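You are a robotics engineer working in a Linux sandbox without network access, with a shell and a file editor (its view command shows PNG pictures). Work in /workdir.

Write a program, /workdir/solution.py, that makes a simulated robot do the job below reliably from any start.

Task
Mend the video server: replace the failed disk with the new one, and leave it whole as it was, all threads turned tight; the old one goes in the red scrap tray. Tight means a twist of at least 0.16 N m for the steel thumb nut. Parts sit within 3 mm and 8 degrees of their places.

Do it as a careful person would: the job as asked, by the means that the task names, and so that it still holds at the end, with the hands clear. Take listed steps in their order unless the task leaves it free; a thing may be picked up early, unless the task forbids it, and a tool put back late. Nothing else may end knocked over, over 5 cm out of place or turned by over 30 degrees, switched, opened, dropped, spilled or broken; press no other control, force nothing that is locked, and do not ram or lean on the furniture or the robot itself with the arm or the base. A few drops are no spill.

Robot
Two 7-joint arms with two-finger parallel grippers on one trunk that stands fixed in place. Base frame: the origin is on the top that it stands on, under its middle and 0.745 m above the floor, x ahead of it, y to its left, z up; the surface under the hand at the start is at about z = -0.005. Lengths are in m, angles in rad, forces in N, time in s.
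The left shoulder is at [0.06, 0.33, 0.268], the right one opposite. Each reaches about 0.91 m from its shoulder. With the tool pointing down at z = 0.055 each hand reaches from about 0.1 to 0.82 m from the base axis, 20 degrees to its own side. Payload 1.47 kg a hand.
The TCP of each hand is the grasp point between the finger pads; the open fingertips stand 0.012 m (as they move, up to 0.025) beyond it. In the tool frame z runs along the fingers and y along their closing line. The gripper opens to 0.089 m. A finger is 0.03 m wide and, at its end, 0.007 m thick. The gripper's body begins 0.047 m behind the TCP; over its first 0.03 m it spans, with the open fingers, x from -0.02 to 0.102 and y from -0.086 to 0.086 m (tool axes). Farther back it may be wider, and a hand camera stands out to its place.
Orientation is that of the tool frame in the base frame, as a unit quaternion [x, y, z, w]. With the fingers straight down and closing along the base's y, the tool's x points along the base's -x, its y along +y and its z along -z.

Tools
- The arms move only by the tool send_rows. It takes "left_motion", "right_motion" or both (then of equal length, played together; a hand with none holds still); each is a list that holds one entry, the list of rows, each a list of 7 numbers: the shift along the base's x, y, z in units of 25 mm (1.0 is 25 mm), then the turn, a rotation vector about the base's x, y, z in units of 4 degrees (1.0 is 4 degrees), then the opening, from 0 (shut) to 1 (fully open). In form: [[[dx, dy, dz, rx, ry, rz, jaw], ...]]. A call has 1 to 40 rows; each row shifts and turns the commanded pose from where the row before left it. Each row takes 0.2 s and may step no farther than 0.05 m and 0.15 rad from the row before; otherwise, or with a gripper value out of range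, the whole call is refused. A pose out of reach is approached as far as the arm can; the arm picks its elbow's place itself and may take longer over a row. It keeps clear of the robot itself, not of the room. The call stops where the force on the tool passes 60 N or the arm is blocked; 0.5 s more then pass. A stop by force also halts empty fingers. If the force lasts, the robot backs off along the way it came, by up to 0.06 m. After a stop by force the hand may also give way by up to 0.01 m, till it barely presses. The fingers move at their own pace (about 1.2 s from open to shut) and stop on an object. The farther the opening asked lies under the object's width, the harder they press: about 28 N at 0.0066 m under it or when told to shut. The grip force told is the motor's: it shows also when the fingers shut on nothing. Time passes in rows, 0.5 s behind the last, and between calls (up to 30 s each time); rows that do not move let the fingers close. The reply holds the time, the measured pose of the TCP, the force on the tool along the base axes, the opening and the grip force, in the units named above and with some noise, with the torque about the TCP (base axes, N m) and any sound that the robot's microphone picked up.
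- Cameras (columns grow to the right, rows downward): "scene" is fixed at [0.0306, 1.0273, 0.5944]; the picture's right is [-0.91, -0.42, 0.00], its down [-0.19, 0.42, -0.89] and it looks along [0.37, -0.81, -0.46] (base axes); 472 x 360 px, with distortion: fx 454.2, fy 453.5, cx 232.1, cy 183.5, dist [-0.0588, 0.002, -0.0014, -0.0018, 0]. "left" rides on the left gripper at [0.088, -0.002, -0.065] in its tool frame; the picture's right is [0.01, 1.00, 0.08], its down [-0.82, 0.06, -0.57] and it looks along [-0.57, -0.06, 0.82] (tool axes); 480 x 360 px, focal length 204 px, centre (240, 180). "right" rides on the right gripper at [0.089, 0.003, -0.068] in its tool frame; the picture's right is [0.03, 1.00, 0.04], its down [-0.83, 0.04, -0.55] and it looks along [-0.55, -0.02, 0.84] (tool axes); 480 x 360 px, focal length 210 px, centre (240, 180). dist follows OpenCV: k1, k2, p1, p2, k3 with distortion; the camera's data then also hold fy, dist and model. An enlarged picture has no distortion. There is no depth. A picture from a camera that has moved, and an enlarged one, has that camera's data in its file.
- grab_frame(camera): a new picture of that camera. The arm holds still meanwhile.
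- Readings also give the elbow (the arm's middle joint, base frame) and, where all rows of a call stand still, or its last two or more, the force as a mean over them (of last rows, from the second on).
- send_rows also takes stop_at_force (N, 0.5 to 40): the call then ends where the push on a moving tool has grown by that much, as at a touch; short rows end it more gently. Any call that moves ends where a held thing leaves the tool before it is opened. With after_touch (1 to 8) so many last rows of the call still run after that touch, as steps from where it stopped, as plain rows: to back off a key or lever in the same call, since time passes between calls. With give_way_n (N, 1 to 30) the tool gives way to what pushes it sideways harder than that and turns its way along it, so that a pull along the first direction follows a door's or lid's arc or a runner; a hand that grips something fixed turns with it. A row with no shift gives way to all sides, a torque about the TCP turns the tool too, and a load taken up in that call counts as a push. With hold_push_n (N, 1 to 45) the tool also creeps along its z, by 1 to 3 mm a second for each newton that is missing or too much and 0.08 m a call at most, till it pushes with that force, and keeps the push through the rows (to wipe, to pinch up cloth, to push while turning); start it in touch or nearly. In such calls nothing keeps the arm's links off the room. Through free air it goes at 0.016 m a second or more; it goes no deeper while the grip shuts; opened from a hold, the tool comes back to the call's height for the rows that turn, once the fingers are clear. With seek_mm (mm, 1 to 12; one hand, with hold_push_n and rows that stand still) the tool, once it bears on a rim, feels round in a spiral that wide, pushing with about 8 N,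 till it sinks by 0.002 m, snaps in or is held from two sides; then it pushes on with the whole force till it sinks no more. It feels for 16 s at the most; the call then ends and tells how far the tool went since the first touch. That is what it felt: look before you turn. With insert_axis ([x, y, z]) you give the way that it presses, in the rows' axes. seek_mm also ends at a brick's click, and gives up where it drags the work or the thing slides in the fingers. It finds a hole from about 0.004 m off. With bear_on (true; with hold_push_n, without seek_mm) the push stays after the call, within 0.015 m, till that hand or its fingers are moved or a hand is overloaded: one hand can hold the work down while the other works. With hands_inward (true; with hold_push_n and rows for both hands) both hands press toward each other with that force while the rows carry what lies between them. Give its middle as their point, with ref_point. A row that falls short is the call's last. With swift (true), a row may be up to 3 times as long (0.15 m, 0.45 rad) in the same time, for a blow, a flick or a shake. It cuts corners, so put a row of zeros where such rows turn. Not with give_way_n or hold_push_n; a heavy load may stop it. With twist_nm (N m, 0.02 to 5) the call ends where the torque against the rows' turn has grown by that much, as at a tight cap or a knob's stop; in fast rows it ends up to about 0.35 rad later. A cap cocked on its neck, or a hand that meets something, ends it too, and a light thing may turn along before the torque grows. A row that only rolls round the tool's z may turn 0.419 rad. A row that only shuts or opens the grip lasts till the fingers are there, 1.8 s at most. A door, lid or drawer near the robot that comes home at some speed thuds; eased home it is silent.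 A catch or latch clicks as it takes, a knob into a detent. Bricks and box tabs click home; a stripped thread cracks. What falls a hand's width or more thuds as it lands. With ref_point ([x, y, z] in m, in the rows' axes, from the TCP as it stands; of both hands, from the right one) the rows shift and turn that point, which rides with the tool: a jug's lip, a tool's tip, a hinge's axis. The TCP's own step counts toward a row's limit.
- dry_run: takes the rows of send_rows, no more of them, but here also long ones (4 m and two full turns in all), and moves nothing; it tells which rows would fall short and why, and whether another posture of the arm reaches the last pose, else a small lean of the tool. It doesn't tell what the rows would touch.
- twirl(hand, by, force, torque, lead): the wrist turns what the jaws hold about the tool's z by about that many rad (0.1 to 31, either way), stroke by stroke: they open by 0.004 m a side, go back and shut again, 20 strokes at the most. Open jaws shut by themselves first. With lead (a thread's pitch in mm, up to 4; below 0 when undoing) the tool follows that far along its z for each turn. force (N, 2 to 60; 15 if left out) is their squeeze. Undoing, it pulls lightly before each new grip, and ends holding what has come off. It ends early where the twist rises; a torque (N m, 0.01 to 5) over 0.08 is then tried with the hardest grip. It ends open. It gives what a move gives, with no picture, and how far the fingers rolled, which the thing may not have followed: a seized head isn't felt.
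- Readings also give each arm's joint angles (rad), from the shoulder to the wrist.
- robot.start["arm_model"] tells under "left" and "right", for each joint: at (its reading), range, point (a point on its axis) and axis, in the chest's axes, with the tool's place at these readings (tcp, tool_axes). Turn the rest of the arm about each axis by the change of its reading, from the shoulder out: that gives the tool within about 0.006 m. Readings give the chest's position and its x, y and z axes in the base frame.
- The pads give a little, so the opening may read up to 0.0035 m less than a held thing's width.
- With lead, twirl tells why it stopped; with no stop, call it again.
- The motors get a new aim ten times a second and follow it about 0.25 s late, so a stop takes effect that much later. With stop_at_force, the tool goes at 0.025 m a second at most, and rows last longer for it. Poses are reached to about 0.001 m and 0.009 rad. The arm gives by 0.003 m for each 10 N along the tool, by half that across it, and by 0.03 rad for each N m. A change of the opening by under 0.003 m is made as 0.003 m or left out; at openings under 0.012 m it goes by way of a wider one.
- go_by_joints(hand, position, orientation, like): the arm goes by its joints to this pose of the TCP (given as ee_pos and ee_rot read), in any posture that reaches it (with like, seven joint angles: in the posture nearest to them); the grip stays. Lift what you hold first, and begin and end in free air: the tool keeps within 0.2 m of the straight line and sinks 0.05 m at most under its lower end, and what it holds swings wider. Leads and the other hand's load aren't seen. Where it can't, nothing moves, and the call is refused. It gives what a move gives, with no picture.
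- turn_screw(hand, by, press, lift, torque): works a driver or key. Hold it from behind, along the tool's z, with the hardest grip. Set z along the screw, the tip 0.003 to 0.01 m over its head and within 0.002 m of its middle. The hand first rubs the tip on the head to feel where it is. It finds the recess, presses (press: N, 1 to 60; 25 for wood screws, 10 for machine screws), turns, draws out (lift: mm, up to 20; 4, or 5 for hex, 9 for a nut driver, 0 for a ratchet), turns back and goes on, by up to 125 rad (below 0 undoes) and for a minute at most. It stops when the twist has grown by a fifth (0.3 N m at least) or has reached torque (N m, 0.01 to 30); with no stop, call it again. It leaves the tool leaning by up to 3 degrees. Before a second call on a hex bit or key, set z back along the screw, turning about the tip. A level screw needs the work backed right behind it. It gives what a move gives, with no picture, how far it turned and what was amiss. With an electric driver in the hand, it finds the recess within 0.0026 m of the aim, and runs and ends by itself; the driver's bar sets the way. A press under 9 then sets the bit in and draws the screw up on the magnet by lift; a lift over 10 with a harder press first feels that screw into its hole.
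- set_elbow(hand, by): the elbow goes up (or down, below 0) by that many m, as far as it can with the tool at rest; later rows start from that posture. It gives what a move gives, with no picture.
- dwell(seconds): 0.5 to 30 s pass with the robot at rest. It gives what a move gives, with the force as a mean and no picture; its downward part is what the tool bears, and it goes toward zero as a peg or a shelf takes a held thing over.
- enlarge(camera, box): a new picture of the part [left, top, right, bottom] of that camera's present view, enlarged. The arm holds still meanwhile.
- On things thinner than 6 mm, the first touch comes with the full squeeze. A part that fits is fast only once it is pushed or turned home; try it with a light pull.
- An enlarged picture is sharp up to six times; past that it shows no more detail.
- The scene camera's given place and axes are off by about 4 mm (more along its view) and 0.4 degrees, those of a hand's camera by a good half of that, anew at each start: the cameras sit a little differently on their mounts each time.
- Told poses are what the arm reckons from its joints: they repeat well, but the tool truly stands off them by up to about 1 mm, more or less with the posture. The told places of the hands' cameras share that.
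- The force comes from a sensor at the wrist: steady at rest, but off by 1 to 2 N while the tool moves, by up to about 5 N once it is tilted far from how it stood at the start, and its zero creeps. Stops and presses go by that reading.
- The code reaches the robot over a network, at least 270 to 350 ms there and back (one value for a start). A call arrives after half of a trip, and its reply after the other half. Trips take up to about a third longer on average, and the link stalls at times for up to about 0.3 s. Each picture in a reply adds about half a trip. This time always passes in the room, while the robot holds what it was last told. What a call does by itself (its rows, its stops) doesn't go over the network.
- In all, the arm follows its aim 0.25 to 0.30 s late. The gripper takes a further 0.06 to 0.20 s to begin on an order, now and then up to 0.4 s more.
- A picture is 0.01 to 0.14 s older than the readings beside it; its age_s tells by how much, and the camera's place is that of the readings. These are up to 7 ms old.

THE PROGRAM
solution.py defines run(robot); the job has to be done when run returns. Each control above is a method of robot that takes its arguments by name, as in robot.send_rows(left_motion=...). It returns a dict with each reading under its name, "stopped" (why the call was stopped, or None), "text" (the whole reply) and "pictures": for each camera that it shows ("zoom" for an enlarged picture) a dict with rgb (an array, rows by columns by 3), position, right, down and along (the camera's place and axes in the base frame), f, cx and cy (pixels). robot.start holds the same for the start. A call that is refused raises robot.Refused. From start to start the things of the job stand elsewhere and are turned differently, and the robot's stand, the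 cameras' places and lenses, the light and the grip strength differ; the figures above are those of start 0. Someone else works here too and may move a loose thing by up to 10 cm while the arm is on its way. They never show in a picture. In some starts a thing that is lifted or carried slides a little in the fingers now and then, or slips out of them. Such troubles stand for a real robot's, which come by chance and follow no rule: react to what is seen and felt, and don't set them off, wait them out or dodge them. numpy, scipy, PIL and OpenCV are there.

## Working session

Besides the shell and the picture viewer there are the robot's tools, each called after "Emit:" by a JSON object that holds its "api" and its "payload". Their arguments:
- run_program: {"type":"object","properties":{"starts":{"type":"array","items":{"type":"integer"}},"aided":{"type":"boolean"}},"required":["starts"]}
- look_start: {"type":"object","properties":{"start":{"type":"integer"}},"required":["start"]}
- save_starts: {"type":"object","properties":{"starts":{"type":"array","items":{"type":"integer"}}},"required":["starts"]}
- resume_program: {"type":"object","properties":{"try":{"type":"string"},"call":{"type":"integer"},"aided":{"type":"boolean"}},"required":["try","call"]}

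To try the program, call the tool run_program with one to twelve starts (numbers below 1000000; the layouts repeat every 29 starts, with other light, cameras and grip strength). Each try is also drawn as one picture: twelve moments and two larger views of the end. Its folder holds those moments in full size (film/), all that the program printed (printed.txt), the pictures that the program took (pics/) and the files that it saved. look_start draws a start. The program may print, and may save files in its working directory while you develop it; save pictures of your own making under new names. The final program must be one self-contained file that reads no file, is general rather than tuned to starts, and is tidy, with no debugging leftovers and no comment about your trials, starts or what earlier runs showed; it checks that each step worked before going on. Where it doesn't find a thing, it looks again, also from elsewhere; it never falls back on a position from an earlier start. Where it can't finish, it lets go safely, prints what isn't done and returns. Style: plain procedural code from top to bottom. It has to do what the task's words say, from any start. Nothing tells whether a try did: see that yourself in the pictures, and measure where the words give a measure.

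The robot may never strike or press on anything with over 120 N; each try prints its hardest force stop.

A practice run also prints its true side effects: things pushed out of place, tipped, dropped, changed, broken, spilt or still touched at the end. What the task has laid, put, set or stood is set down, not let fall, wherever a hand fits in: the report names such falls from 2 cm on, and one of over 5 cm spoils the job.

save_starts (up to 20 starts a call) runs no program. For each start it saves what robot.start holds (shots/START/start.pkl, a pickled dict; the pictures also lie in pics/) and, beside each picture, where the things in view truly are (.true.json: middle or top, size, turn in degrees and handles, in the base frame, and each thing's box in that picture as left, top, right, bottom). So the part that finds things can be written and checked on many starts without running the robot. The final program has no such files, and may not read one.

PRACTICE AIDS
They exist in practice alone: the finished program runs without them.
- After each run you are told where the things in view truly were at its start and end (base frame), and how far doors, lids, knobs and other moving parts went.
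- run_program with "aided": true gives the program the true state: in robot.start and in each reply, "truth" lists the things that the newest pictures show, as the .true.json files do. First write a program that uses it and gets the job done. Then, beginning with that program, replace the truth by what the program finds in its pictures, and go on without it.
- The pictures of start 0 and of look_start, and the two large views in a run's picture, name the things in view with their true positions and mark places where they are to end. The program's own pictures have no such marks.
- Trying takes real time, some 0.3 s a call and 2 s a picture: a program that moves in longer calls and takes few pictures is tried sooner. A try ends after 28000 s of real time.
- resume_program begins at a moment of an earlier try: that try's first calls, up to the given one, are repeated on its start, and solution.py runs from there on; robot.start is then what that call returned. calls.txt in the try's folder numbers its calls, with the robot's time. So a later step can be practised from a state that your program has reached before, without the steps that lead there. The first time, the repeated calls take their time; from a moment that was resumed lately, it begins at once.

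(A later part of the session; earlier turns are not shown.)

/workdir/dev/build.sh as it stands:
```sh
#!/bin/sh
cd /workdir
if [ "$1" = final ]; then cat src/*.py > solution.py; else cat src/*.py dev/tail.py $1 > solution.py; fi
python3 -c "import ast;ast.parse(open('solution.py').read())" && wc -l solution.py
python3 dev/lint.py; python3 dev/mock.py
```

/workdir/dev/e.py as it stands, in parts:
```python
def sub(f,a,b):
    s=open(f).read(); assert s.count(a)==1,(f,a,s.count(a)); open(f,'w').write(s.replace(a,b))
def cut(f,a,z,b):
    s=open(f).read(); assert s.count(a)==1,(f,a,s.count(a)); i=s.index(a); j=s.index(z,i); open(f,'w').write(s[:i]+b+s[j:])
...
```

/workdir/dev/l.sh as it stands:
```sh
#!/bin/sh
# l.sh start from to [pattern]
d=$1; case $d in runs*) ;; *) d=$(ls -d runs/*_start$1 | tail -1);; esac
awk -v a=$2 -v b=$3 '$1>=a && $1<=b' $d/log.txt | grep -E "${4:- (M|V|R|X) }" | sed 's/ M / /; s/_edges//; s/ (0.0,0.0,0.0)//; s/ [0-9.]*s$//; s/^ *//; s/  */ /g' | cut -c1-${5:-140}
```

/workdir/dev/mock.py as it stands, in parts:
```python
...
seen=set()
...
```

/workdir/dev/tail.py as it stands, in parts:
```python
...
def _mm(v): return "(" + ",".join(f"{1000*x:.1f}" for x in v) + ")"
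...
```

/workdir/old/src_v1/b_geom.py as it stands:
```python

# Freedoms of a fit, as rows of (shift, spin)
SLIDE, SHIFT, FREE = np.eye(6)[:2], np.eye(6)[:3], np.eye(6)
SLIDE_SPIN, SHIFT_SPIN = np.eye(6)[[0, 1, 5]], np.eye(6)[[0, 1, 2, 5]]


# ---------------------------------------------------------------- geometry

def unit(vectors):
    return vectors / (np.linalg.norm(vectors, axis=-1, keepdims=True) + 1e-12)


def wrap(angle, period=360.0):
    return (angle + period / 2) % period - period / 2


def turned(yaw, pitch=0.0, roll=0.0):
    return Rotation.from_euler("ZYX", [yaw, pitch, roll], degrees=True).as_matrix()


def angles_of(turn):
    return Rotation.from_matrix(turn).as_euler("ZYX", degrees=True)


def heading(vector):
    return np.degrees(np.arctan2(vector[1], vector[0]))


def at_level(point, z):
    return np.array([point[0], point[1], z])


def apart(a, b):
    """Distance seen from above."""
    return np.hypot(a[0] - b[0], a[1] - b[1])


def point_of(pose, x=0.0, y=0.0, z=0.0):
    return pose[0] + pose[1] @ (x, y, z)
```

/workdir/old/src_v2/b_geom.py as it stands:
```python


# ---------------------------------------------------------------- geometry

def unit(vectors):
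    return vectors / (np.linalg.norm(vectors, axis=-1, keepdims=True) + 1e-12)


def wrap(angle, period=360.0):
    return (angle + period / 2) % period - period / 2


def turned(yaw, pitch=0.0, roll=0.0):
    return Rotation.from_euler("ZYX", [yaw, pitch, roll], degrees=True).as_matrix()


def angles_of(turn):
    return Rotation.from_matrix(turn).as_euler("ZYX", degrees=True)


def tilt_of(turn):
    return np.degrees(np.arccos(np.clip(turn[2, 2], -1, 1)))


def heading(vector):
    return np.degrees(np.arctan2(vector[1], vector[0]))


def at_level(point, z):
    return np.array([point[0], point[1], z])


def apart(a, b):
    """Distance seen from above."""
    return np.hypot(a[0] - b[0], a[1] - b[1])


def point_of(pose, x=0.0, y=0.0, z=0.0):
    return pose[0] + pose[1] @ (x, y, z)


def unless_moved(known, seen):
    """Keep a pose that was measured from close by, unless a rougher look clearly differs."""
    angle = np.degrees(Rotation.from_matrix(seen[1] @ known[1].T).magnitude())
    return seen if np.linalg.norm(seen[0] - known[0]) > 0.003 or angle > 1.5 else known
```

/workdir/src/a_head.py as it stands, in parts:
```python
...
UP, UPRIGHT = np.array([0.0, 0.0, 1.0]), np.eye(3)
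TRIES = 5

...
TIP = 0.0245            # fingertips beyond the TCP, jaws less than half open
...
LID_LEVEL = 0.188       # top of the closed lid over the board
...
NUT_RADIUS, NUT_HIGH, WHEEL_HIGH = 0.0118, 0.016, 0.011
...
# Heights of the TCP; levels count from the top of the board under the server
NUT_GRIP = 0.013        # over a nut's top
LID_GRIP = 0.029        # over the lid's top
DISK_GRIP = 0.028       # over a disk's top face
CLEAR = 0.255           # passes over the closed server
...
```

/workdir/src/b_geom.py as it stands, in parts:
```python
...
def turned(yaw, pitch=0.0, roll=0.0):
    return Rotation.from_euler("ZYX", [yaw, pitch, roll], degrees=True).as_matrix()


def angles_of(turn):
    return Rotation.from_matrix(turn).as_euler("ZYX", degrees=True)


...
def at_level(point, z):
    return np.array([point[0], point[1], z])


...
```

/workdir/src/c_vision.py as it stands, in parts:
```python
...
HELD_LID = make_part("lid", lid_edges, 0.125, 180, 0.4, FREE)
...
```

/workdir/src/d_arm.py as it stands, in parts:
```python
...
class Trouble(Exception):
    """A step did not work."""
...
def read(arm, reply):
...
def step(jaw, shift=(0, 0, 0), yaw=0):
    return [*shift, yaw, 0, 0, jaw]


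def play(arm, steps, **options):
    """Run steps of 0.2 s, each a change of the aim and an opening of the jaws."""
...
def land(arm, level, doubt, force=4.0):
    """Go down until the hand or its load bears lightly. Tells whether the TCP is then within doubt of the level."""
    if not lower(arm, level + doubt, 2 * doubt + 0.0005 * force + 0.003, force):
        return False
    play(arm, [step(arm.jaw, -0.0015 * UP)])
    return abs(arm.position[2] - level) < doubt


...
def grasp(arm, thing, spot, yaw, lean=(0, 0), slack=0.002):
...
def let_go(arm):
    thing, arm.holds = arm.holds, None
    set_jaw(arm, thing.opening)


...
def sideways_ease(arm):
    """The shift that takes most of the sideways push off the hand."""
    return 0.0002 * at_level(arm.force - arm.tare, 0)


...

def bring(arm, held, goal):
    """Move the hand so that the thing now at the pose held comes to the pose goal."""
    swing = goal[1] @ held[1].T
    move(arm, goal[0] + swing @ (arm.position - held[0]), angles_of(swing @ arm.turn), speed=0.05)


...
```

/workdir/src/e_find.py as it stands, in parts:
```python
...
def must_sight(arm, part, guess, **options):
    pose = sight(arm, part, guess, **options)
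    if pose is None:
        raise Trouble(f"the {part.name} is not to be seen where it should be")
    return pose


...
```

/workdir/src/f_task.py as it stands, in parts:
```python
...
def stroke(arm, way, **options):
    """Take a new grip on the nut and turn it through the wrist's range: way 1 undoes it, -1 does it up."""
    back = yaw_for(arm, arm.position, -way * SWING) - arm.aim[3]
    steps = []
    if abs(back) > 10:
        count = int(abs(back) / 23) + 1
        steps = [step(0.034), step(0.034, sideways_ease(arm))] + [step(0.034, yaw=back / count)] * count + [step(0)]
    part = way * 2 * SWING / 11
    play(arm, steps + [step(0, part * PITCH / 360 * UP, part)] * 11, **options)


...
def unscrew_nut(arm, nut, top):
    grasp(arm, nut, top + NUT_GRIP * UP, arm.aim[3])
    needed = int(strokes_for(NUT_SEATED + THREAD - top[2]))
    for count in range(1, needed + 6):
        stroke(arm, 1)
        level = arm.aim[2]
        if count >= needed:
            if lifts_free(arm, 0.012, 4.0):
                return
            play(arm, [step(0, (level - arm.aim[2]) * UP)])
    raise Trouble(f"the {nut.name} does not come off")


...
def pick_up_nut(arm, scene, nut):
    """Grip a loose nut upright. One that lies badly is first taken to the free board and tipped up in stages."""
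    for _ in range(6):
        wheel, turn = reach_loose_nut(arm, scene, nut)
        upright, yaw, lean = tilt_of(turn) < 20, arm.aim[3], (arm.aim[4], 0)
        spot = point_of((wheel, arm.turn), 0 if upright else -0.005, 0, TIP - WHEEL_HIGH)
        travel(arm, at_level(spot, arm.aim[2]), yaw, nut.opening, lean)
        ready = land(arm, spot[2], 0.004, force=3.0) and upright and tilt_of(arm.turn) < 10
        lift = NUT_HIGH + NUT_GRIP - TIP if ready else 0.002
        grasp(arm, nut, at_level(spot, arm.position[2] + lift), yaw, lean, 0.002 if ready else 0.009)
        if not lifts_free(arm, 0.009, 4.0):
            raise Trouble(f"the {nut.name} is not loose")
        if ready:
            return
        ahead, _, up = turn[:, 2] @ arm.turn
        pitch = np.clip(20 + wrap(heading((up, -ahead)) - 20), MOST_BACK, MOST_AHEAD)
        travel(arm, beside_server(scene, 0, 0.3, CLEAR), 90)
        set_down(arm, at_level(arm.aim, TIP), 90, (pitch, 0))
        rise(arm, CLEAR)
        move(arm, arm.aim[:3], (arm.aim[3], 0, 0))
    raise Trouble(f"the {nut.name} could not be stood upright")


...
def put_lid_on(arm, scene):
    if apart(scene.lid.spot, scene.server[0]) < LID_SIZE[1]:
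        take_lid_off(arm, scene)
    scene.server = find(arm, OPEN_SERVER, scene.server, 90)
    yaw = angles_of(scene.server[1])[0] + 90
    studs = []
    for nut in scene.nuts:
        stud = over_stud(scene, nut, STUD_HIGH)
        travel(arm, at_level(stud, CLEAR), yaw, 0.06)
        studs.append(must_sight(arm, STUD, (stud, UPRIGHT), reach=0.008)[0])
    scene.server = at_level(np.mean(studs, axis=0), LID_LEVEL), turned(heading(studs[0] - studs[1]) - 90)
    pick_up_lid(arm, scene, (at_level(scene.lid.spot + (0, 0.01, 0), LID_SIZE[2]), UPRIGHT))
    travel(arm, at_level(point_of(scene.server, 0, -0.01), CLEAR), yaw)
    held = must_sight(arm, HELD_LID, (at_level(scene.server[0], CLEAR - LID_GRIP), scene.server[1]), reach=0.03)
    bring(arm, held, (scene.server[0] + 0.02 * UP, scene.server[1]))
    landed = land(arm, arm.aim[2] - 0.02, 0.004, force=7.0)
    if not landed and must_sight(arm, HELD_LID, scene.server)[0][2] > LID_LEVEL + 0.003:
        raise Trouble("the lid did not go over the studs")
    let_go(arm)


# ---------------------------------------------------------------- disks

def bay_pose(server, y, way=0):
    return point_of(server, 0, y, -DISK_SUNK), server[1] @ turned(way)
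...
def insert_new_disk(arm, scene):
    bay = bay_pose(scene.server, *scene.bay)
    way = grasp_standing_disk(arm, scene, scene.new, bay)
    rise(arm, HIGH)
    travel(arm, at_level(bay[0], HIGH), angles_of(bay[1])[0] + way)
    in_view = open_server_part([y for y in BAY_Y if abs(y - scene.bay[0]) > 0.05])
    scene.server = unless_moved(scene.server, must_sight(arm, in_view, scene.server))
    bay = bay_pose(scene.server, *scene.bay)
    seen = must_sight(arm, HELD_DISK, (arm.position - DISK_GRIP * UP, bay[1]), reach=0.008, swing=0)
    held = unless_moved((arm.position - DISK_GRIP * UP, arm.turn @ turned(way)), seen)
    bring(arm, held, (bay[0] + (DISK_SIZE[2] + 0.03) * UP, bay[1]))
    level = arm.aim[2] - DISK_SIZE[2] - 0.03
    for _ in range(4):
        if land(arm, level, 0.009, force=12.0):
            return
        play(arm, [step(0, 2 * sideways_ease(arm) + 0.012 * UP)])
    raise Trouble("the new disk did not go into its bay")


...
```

```bash
cd /workdir && sh dev/l.sh runs/025_start41 114 162 " (M|V|X|TRUTH server) " 150 | awk '!/ V /||/0\.[4-9][0-9],/' | head -80; python3 - <<'E'
from PIL import Image
import glob
fs=sorted(glob.glob('/workdir/runs/025_start41/pics/*.png'))
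print([f.split('/')[-1] for f in fs][-22:])
E
```

```text
114 317 l move<travel (334.4,298.5,254.1) (95.2,-0.0,0.3) F(-0.2,0.5,0.2) T-0.03 w44.3 
114 317 X DROP lid (334.4,298.5,254.1)
114 317 X TROUBLE the lid slipped out of the fingers
115 320 l move<travel (339.5,111.9,288.5) (100.6,0.0,-0.2) F(-0.1,-0.1,0.2) T-0.03 w88.8 
116 320 TRUTH server lid [0.41, 0.385, 0.021] 71.0 180
117 322 l move<travel (335.4,299.8,364.9) (48.5,-0.1,-0.0) F(-0.2,0.2,-0.3) T-0.02 w88.8 
118 322 TRUTH server lid [0.41, 0.385, 0.021] 71.0 180
118 322 V lid (408.1,384.4,27.5) d(73.1,85.9,24.5) (-19.9,0.3,-1.1) (0.46,0.44,0.38,0.30)
119 329 l move<travel (335.2,298.5,364.6) (180.0,-0.1,-0.1) F(0.0,0.0,0.3) T-0.03 w88.8 
120 329 TRUTH server lid [0.41, 0.385, 0.021] 71.0 180
120 329 V lid (239.0,95.8,-36.2) d(-96.0,-202.7,-39.2) (-83.5,1.6,-18.3) (0.53,0.44,0.42,0.41)
121 337 l move<travel (335.0,418.2,365.0) (323.3,0.0,-0.3) F(0.4,0.0,0.2) T-0.04 w88.8 
122 337 TRUTH server lid [0.41, 0.385, 0.021] 71.0 180
122 337 V lid (407.1,386.0,25.0) d(72.1,-32.5,22.0) (-20.7,-2.3,-1.4) (0.43,0.32,0.27,0.24)
123 347 l move<travel (334.8,177.6,365.0) (26.2,-0.2,0.2) F(-0.3,0.3,0.0) T-0.03 w88.8 
124 347 TRUTH server lid [0.41, 0.385, 0.021] 71.0 180
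124 347 V lid (370.6,208.7,12.6) d(35.6,30.2,9.6) (98.8,-6.7,-16.1) (0.49,0.47,0.47,0.41)
124 347 V lid (336.3,141.9,183.2) d(1.3,-36.6,-10.3) (9.7,2.8,-1.5) (0.41,0.27,0.26,0.18)
125 354 l move<travel (435.1,298.5,364.9) (180.2,-0.3,0.2) F(-0.3,0.0,0.1) T-0.03 w88.8 
126 354 TRUTH server lid [0.41, 0.385, 0.021] 71.0 180
126 354 V lid (409.2,385.5,24.8) d(-25.8,87.0,21.8) (-19.4,-0.0,0.4) (0.55,0.32,0.28,0.26)
126 354 V lid (331.5,141.9,183.5) d(-103.5,-156.6,-10.0) (10.9,-0.2,-1.9) (0.41,0.34,0.33,0.20)
127 360 l move<travel (398.6,357.1,255.0) (70.4,-0.0,0.3) F(-0.1,0.3,0.1) T-0.03 w88.8 
128 360 TRUTH server lid [0.41, 0.385, 0.021] 71.0 180
128 360 V lid (409.0,384.6,25.4) d(-0.2,-0.9,0.7) (-19.4,0.1,-0.2) (0.55,0.54,0.34,0.27)
129 362 l move<travel (405.3,375.6,254.6) (70.5,-0.0,0.3) F(0.0,0.4,0.1) T-0.03 w35.7 
130 372 l lower<travel (405.4,375.1,54.0) (70.5,-0.0,0.3) F(-0.2,0.4,0.3) T-0.04 w35.7 
131 374 l set_jaw<grasp (405.5,375.2,53.9) (70.5,-0.0,0.3) F(-0.2,0.4,0.3) T-0.04 w0.0 
132 375 l set_jaw<grasp (405.5,375.3,54.9) (70.5,-0.0,0.3) F(-0.1,0.1,0.1) T-0.03 w35.9 
132 375 X TROUBLE the fingers did not close on the lid
133 378 l move<rise (404.8,375.1,255.3) (70.5,0.0,0.0) F(-0.1,0.2,0.3) T-0.04 w35.9 
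134 380 l move<travel (339.2,111.1,288.3) (100.4,-0.0,0.2) F(0.3,0.3,0.2) T-0.03 w88.8 
135 380 TRUTH server lid [0.41, 0.385, 0.021] 71.0 180
136 383 l move<travel (335.3,298.6,364.8) (48.7,0.2,0.1) F(0.2,0.0,0.1) T-0.02 w88.8 
137 383 TRUTH server lid [0.41, 0.385, 0.021] 71.0 180
137 383 V lid (407.9,384.2,26.7) d(72.9,85.7,23.7) (-19.7,-0.1,-0.6) (0.47,0.42,0.41,0.38)
138 389 l move<travel (335.1,298.5,365.2) (179.9,-0.1,-0.2) F(0.0,0.0,-0.3) T-0.04 w88.8 
139 389 TRUTH server lid [0.41, 0.385, 0.021] 71.0 180
139 389 V lid (239.8,96.1,-34.9) d(-95.2,-202.4,-37.9) (-83.5,1.9,-17.9) (0.52,0.46,0.42,0.40)
140 396 l move<travel (334.8,418.1,365.3) (323.2,-0.1,0.0) F(-0.1,0.2,-0.2) T-0.03 w88.8 
141 396 TRUTH server lid [0.41, 0.385, 0.021] 71.0 180
141 396 V lid (407.7,385.8,24.9) d(72.7,-32.7,21.9) (-19.9,-1.7,-0.6) (0.48,0.29,0.24,0.24)
142 406 l move<travel (335.4,178.2,364.9) (26.2,-0.1,0.1) F(0.0,0.3,0.2) T-0.03 w88.8 
143 406 TRUTH server lid [0.41, 0.385, 0.021] 71.0 180
143 406 V lid (392.6,216.1,-5.8) d(57.6,37.6,-8.8) (-79.7,7.4,0.8) (0.51,0.47,0.47,0.43)
144 410 l move<travel (368.3,198.8,255.1) (36.0,-0.1,0.2) F(-0.3,0.1,0.4) T-0.02 w88.8 
145 410 TRUTH server lid [0.41, 0.385, 0.021] 71.0 180
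146 412 l move<travel (334.6,299.1,365.2) (48.2,0.2,-0.1) F(0.2,0.1,0.2) T-0.03 w88.8 
147 412 TRUTH server lid [0.41, 0.385, 0.021] 71.0 180
147 412 V lid (408.2,384.9,27.3) d(73.2,86.4,24.3) (-19.9,-0.1,-1.1) (0.47,0.39,0.39,0.32)
148 419 l move<travel (335.1,298.4,364.8) (180.2,-0.1,-0.0) F(0.2,0.0,0.1) T-0.02 w88.8 
149 419 TRUTH server lid [0.41, 0.385, 0.021] 71.0 180
149 419 V lid (239.3,95.8,-35.5) d(-95.7,-202.7,-38.5) (-83.6,1.8,-18.0) (0.51,0.46,0.43,0.40)
150 426 l move<travel (335.1,418.8,364.7) (323.0,-0.1,-0.1) F(0.3,0.2,0.3) T-0.02 w88.8 
151 426 TRUTH server lid [0.41, 0.385, 0.021] 71.0 180
151 426 V lid (407.5,385.9,24.9) d(72.5,-32.6,21.9) (-20.4,-2.0,-1.2) (0.48,0.31,0.26,0.24)
152 437 l move<travel (335.5,178.2,365.6) (26.0,-0.2,-0.1) F(0.0,0.1,0.0) T-0.03 w88.8 
153 437 TRUTH server lid [0.41, 0.385, 0.021] 71.0 180
153 437 V lid (370.7,214.0,27.8) d(35.7,35.5,24.8) (-81.1,-16.5,3.5) (0.47,0.44,0.40,0.34)
154 445 l move<travel (435.4,298.5,365.2) (179.8,0.2,-0.0) F(0.0,0.4,0.6) T-0.03 w88.8 
155 445 TRUTH server lid [0.41, 0.385, 0.021] 71.0 180
155 445 V lid (409.4,385.5,25.2) d(-25.6,87.0,22.2) (-19.4,-0.0,0.3) (0.57,0.27,0.25,0.17)
155 445 V lid (331.6,142.3,183.2) d(-103.4,-156.2,-10.3) (11.0,-0.3,-2.0) (0.41,0.32,0.32,0.30)
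156 451 l move<travel (399.0,357.5,255.2) (70.0,0.0,0.0) F(0.1,0.4,0.1) T-0.04 w88.8 
157 451 TRUTH server lid [0.41, 0.385, 0.021] 71.0 180
157 451 V lid (408.7,384.7,25.2) d(-0.7,-0.7,-0.1) (-19.4,-0.0,-0.2) (0.51,0.49,0.32,0.21)
158 453 l move<travel (405.7,375.3,254.6) (70.7,0.1,0.1) F(-0.1,0.3,0.0) T-0.04 w35.9 
159 463 l lower<travel (405.3,375.3,54.1) (70.7,0.1,0.1) F(0.0,0.3,0.6) T-0.03 w35.9 
160 464 l set_jaw<grasp (405.3,375.3,54.0) (70.7,0.1,0.1) F(0.0,0.2,0.7) T-0.02 w0.0 
161 466 l set_jaw<grasp (405.3,375.3,54.0) (70.7,0.1,0.1) F(0.0,0.2,0.7) T-0.02 w35.9 
161 466 X TROUBLE the fingers did not close on the lid
162 468 l move<rise (405.1,374.9,255.3) (70.7,0.0,0.0) F(0.1,0.5,0.0) T-0.02 w35.9 
['106_zoom.png', '108_zoom.png', '139_zoom.png', '148_left.png', '150_left.png', '153_left.png', '155_left.png', '158_left.png', '160_left.png', '162_zoom.png', '170_left.png', '172_left.png', '174_left.png', '177_left.png', '179_left.png', '181_zoom.png', '183_left.png', '186_left.png', '188_left.png', '190_left.png', '193_left.png', '195_zoom.png']
```

```bash
cd /workdir && for d in runs/02*/ runs/019*/; do f=$d/log.txt; [ -f $f ] || continue; echo -n "${d#runs/} "; grep -E "land<(set_down|set_nut|put_lid|insert)|left the tool|X DROP" $f | sed -E 's/.*left the tool.*/SLIP/; s/.*X DROP.*/drop/; s/.* M (.) land<([a-z_]{5})[a-z_]* \([-0-9.]*,[-0-9.]*,([-0-9.]*)\).* w([0-9]*)\..*/\4:\3/' | tr '\n' ' '; echo; done | cut -c1-200
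```

```text
020_start13/ 
020_start16/ 
020_start18/ 
021_start11/ 23:27.7 drop 
021_start13/ 24:29.0 drop 
021_start18/ 24:28.9 drop 24:24.9 
021_start7/ 24:28.1 drop 
022_start19/ 24:28.1 23:28.5 14:31.5 12:179.1 12:288.2 12:188.0 14:217.3 23:223.0 24:223.3 
022_start20/ 23:27.7 23:28.3 14:31.7 12:179.8 12:187.7 14:218.0 23:223.5 23:225.5 23:223.1 
022_start21/ 24:29.0 23:28.7 14:31.8 12:179.7 12:188.6 14:217.6 
022_start22/ 23:28.6 23:28.9 14:31.4 12:180.4 12:194.9 14:229.0 14:217.3 23:222.1 23:223.0 24:223.2 
022_start23/ 24:29.2 23:29.4 14:31.5 12:179.6 12:189.8 14:219.9 23:225.9 23:223.1 24:225.5 24:223.5 
022_start24/ 23:28.8 SLIP 23:28.4 14:32.1 12:182.9 12:188.2 
023_start11/ 23:28.7 drop 23:29.4 drop 23:24.3 23:28.8 drop 
023_start13/ 24:29.1 drop 23:29.2 drop SLIP 23:24.9 24:24.5 23:28.4 24:28.8 drop SLIP 
023_start18/ 24:28.2 drop 
023_start21/ 24:28.1 drop 23:28.9 drop 23:24.3 23:25.0 23:29.1 drop 23:24.4 23:24.9 23:29.0 drop 
023_start25/ 23:28.6 23:30.4 drop 23:25.4 24:29.2 24:24.4 23:28.9 23:29.4 drop 23:26.1 24:29.3 23:24.6 23:28.7 drop 
023_start7/ 24:27.6 drop SLIP 24:24.3 SLIP 23:24.9 22:25.2 23:29.5 drop 
024_start1/ 23:27.7 24:28.3 13:29.6 drop 
024_start19/ 24:28.1 23:27.4 14:31.3 drop 
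024_start2/ 24:29.0 23:28.5 14:31.4 drop 
024_start22/ SLIP 23:28.5 23:28.6 14:37.1 12:183.4 drop 14:224.1 23:218.3 24:222.9 23:223.1 
024_start24/ 23:28.2 23:28.7 14:31.6 drop 
024_start26/ 23:30.1 23:27.8 13:31.8 11:180.6 drop 
024_start27/ SLIP 23:30.8 23:28.2 14:38.8 SLIP drop 
024_start28/ 24:29.1 23:29.4 14:32.0 12:179.1 drop 12:188.2 14:223.7 23:223.1 24:225.1 24:223.0 
024_start3/ 24:28.3 23:27.8 14:37.1 12:180.3 drop 12:188.5 14:217.3 23:223.7 24:227.6 23:225.4 23:223.4 
024_start40/ 24:28.6 24:28.9 14:30.4 12:182.1 drop 
025_start29/ 23:28.7 24:28.0 drop 14:31.4 12:179.5 12:188.2 14:224.4 14:224.1 14:224.4 
025_start30/ 24:29.3 SLIP 23:33.5 drop 13:38.6 12:179.2 12:187.6 13:222.4 23:223.9 23:224.1 
025_start31/ 24:28.1 23:28.7 14:30.6 drop 12:178.9 12:187.1 14:217.4 23:223.4 24:223.6 
025_start32/ SLIP SLIP 23:27.2 23:27.4 drop 14:31.4 12:180.1 12:203.3 14:220.0 23:225.5 23:223.8 23:223.1 
025_start33/ 24:29.8 23:29.1 14:32.1 11:179.0 11:192.2 14:218.6 drop 23:23.6 SLIP 23:23.2 24:223.0 23:224.7 
025_start34/ 23:28.3 23:27.0 SLIP 14:37.2 drop 
025_start35/ 23:29.6 SLIP SLIP SLIP 
025_start36/ 23:28.5 23:28.4 drop 14:32.2 12:194.5 12:179.3 12:201.2 14:218.7 SLIP 23:222.9 23:223.7 
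025_start37/ 23:29.0 23:27.8 14:31.7 12:179.6 12:188.4 14:217.6 drop 23:225.6 23:223.8 23:224.1 
025_start38/ 23:28.3 23:29.1 14:31.0 drop 
025_start39/ 23:28.8 23:28.6 drop 14:32.4 12:178.9 12:188.4 14:218.1 23:224.0 23:225.8 23:223.8 
025_start41/ 23:29.0 23:29.3 drop 
019_start10/ 24:222.4 23:216.9 14:31.0 SLIP 
019_start12/ 23:216.8 23:216.8 14:30.7 12:182.2 14:215.6 
019_start13/ 24:216.6 24:217.1 14:30.6 12:180.3 14:216.0 24:224.8 24:223.4 
019_start14/ 23:217.2 23:216.5 13:31.2 12:186.3 13:216.1 SLIP 
019_start15/ 23:216.8 23:216.9 13:30.8 11:181.6 13:215.9 
019_start16/ 24:217.1 23:216.6 14:30.7 11:180.0 14:215.7 23:223.5 
019_start17/ 24:217.0 24:217.1 13:31.2 12:179.7 13:216.0 
019_start18/ 24:217.5 23:217.2 13:30.8 11:179.3 13:215.7 23:223.6 24:223.0 
019_start4/ 24:216.9 23:216.8 14:31.0 12:179.2 14:215.4 
019_start5/ 23:216.6 23:216.7 14:31.1 12:179.2 
019_start8/ 23:216.6 23:216.4 14:29.4 12:178.4 14:215.7 
019_start9/ 23:217.4 23:217.2 SLIP 
```

```bash
cd /workdir && for d in runs/02[2-5]*/; do grep "R nut_on_stud (" $d/log.txt | head -2 | sed -E 's/.*,([0-9.]*)\)/\1/' | tr '\n' ' '; done; echo; for d in runs/02[2-5]*/; do grep "land<pick_up_nut" $d/log.txt | sed -E 's/.*nut \([-0-9.]*,[-0-9.]*,([-0-9.]*)\).*/\1/' | tr '\n' ' '; done; echo; for d in runs/02[2-5]*/; do grep "V bore_edges" $d/log.txt | sed -E 's/.* d\(([-0-9.]*,[-0-9.]*),.*\) \((0\.[0-9]*),.*/\2/' | tr '\n' ' '; done; echo; cat dev/e.py; sh dev/l.sh runs/025_start39 45 75 " (M|R) " 130
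```

```text
203.8 204.1 202.7 203.0 204.0 203.8 204.0 204.0 204.6 203.8 204.3 204.3 204.2 204.5 204.0 204.0 204.2 203.5 203.2 203.6 203.1 203.3 204.3 203.8 203.8 203.8 203.7 204.5 203.9 203.7 204.3 209.9 203.9 204.6 203.6 203.5 203.3 204.2 204.2 203.6 204.7 204.9 203.7 204.2 203.4 209.7 205.1 204.7 203.2 202.9 205.1 204.3 204.0 203.6 203.7 203.9 203.7 203.5 204.1 204.1 204.7 204.6 
24.8 212.8 24.5 28.7 24.3 24.6 24.7 212.7 24.7 24.6 24.6 24.4 24.7 24.7 24.7 221.9 223.4 223.6 223.2 212.7 24.1 24.9 212.5 24.5 24.7 24.7 25.0 24.9 212.9 24.8 24.6 24.7 28.9 28.7 28.8 28.9 28.6 28.7 24.9 24.7 24.9 24.9 25.0 24.9 24.7 212.7 24.8 24.8 24.8 24.8 24.7 24.5 24.7 24.7 24.4 24.9 24.6 24.7 24.6 24.6 24.7 24.7 212.8 24.5 25.0 24.9 24.6 24.8 24.5 213.1 24.8 24.8 24.5 24.3 25.1 25.1 24.7 212.6 24.8 24.7 24.9 25.0 213.1 213.2 24.9 24.9 24.9 24.8 213.2 25.0 24.9 24.7 
0.92 0.92 0.90 0.90 0.92 0.91 0.91 0.89 0.91 0.22 0.94 0.92 0.92 0.92 0.90 0.92 0.93 0.93 0.91 0.91 0.92 0.91 0.91 0.92 0.90 0.90 0.91 0.91 0.92 0.91 0.92 0.94 0.91 0.93 0.93 0.94 0.94 0.88 0.93 0.91 0.91 0.91 0.92 0.90 0.92 0.92 0.91 0.92 0.92 0.90 0.90 0.84 0.86 0.91 0.91 0.93 0.89 0.92 0.92 0.92 0.88 0.93 0.91 0.92 0.91 
def sub(f,a,b):
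    s=open(f).read(); assert s.count(a)==1,(f,a,s.count(a)); open(f,'w').write(s.replace(a,b))
def cut(f,a,z,b):
    s=open(f).read(); assert s.count(a)==1,(f,a,s.count(a)); i=s.index(a); j=s.index(z,i); open(f,'w').write(s[:i]+b+s[j:])
H,B,C,D,E_,F=['/workdir/src/'+n for n in ('a_head.py','b_geom.py','c_vision.py','d_arm.py','e_find.py','f_task.py')]
45 91 l lower<land (387.3,183.3,208.5) (283.2,-0.0,0.2) F(-0.2,0.2,0.5) T0.00 w0.0 STOP 10
46 92 l land<feel_level (387.4,183.3,208.4) (283.2,-0.0,0.2) F(-0.1,0.2,2.1) T0.00 w0.0 
47 93 l move<rise (387.2,183.5,229.2) (283.2,-0.0,0.2) F(0.0,0.1,0.0) T0.00 w0.0 
47 93 R feel_level 0.1839
47 93 R calibrate left (2.3,-2.3,1.9) board 0.9
48 94 l move<rise (387.0,183.5,254.7) (283.2,-0.1,0.1) F(0.1,0.1,0.1) T-0.01 w0.0 
49 100 l move<travel (366.0,91.7,288.0) (98.3,-0.2,-0.0) F(-0.2,0.3,-0.2) T0.00 w88.7 
51 104 l move<travel (403.0,246.4,254.9) (33.2,0.0,-0.1) F(0.0,0.3,-0.1) T0.00 w50.0 
53 106 l move<travel (352.1,213.8,255.1) (33.4,-0.1,-0.0) F(-0.1,0.1,-0.1) T0.00 w50.0 
54 106 R nut_on_stud (352.7,213.5,204.1)
55 108 l move<travel (352.5,213.9,255.1) (33.4,0.0,0.0) F(0.0,0.2,-0.1) T0.00 w35.9 
56 110 l lower<travel (352.8,214.0,217.1) (33.4,0.0,0.0) F(0.0,0.2,0.1) T0.00 w35.9 
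57 112 l set_jaw<grasp (352.9,213.7,217.1) (33.4,0.0,-0.1) F(0.8,-1.4,0.1) T-0.01 w23.9 
58 115 l stroke<unscrew_nut (353.0,213.4,218.1) (283.6,-0.0,0.2) F(-0.1,0.3,0.6) T0.01 w23.9 
59 122 l stroke<unscrew_nut (352.9,213.8,218.4) (283.5,-0.3,0.1) F(-0.9,0.1,1.3) T0.01 w23.2 
60 130 l stroke<unscrew_nut (352.7,213.8,219.4) (283.3,-0.2,0.1) F(-0.5,0.4,1.1) T0.01 w23.9 
61 137 l stroke<unscrew_nut (352.9,213.5,220.0) (283.6,-0.0,0.2) F(0.2,0.4,0.4) T-0.01 w23.9 
62 144 l stroke<unscrew_nut (352.9,213.5,220.6) (283.6,-0.0,0.2) F(0.3,0.1,0.4) T0.01 w23.2 
63 151 l stroke<unscrew_nut (352.8,213.7,221.3) (283.2,0.1,0.1) F(0.2,0.1,0.6) T0.01 w23.9 
64 158 l stroke<unscrew_nut (353.0,213.7,222.0) (283.4,-0.2,0.1) F(0.1,0.4,0.5) T0.00 w23.9 
65 165 l stroke<unscrew_nut (352.9,213.6,222.8) (283.8,0.1,0.1) F(0.2,0.3,0.7) T0.01 w23.2 
66 167 l lifts_free<unscrew_nut (352.9,213.7,222.8) (283.6,-0.1,0.1) F(0.2,0.0,0.0) T0.01 w23.2 STOP 3 
67 168 l unscrew_nut<take_nut_off (352.9,213.7,222.8) (283.6,-0.1,0.1) F(0.3,-0.1,0.2) T0.00 w23.2 
68 175 l stroke<unscrew_nut (352.7,213.7,223.5) (283.5,0.2,0.1) F(-0.3,0.1,0.2) T-0.01 w23.9 
69 178 l lifts_free<unscrew_nut (352.4,214.0,235.4) (283.3,0.2,0.1) F(0.2,0.0,-0.4) T0.00 w23.9 
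69 178 R angles_at_nut (278.4,0.0)
70 179 l move<rise (352.8,213.7,255.3) (283.3,0.2,0.1) F(-0.1,0.0,-0.5) T-0.01 w23.9 
71 181 l move<travel (396.9,315.6,255.3) (278.6,-0.2,-0.1) F(-0.2,0.1,-0.3) T-0.01 w23.9 
72 193 l lower<land (396.2,315.3,29.0) (278.6,-0.1,-0.1) F(-0.1,0.2,-0.4) T0.00 w23.6 STOP 24
73 194 l land<set_down (396.9,315.8,28.8) (278.6,-0.1,-0.2) F(-3.5,0.9,7.7) T-0.01 w23.6 
74 196 l set_jaw<let_go (397.1,315.5,28.9) (278.6,-0.1,-0.1) F(0.0,0.0,-0.3) T0.00 w35.5 
75 199 l move<rise (396.1,315.1,256.2) (278.6,-0.1,0.2) F(0.0,-0.3,-0.3) T0.00 w35.5 
```

```bash
cd /workdir && cp -r src old/src_v3 && python3 - <<'E'
exec(open('dev/e.py').read())
sub(H,"TRIES = 5","TRIES = 8")
sub(H,"NUT_GRIP = 0.013        # over a nut's top\n","NUT_GRIP = 0.0095       # over a nut's top, to carry it\nNUT_TWIST = 0.013       # and to turn it\n")
sub(F,'''        steps = [step(0.034), step(0.034, sideways_ease(arm))] + [step(0.034, yaw=back / count)] * count + [step(0)]
''','''        shift = sideways_ease(arm) - max(arm.aim[2] - arm.taken_at[2], 0) * UP
        steps = [step(0.034), step(0.034, shift)] + [step(0.034, yaw=back / count)] * count + [step(0)]
''')
sub(F,'''    grasp(arm, nut, top + NUT_GRIP * UP, arm.aim[3])
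    needed''','''    grasp(arm, nut, top + NUT_TWIST * UP, arm.aim[3])
    needed''')
sub(F,'''    grasp(arm, nut, top + NUT_GRIP * UP, arm.aim[3])
    for _ in''','''    grasp(arm, nut, top + NUT_TWIST * UP, arm.aim[3])
    for _ in''')
sub(F,'''        lift = NUT_HIGH + NUT_GRIP - TIP if ready else 0.002
        grasp(arm, nut, at_level(spot, arm.position[2] + lift), yaw, lean, 0.002 if ready else 0.009)
''','''        level = arm.position[2] - TIP + NUT_HIGH + NUT_GRIP
        grasp(arm, nut, at_level(spot, level), yaw, lean, 0.002 if ready else 0.009)
''')
sub(D,'''def bring(arm, held, goal):''','''def as_gripped(arm, seen, way):
    """The pads centre and square a flat handle, so a look is trusted only for its slide and tilt between them."""
    x, _, z = (seen[0] - arm.position) @ arm.turn
    pitch = angles_of(arm.turn.T @ seen[1] @ turned(way))[1]
    return arm.position + arm.turn @ (x, 0, z), arm.turn @ turned(0, pitch) @ turned(-way)


def bring(arm, held, goal):''')
cut(F,'''    held = must_sight(arm, HELD_LID, (at_level''','''

# ---------------------------------------------------------------- disks''','''    seen = must_sight(arm, HELD_LID, (at_level(scene.server[0], CLEAR - LID_GRIP), scene.server[1]), reach=0.03)
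    bring(arm, as_gripped(arm, seen, 90), (scene.server[0] + 0.02 * UP, scene.server[1]))
    level = arm.aim[2] - 0.02
    for _ in range(3):
        if land(arm, level, 0.004, force=7.0) or must_sight(arm, HELD_LID, scene.server)[0][2] < LID_LEVEL + 0.003:
            let_go(arm)
            return
        play(arm, [step(0, way * shift * arm.turn[:, 0], way * twist)
                   for shift, twist in ((0, 1.0), (0.0015, 0)) for way in (1, -1, -1, 1)])
    raise Trouble("the lid did not go over the studs")
''')
sub(F,"arm.turn @ turned(way)), seen)","arm.turn @ turned(way)), as_gripped(arm, seen, way))")
E
cat > dev/x7.py <<'E'

import random as _rnd
_bring = bring
def bring(arm, held, goal):
    if arm.holds.name == "lid" and not _ST.get("off") and int(arm.robot.start["left_ee_pos"][0]*1e4) % 2:
        _rnd.seed(int(arm.robot.start["left_ee_pos"][1]*1e4)); _ST["off"] = 1
        d = np.array([_rnd.uniform(-1, 1), _rnd.uniform(-1.5, 1.5), 0]) / 1000; y = _rnd.choice((-1, 1)) * _rnd.uniform(0.7, 1.2)
        print("OFFSET", _mm(d), round(y, 2)); goal = (goal[0] + d, turned(y) @ goal[1])
    _bring(arm, held, goal)
E
sh dev/build.sh dev/x7.py
```

```text
1229 solution.py
unused: []
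long lines: []
mock: 215 calls 544s: The server is mended.
mock faults ok
```

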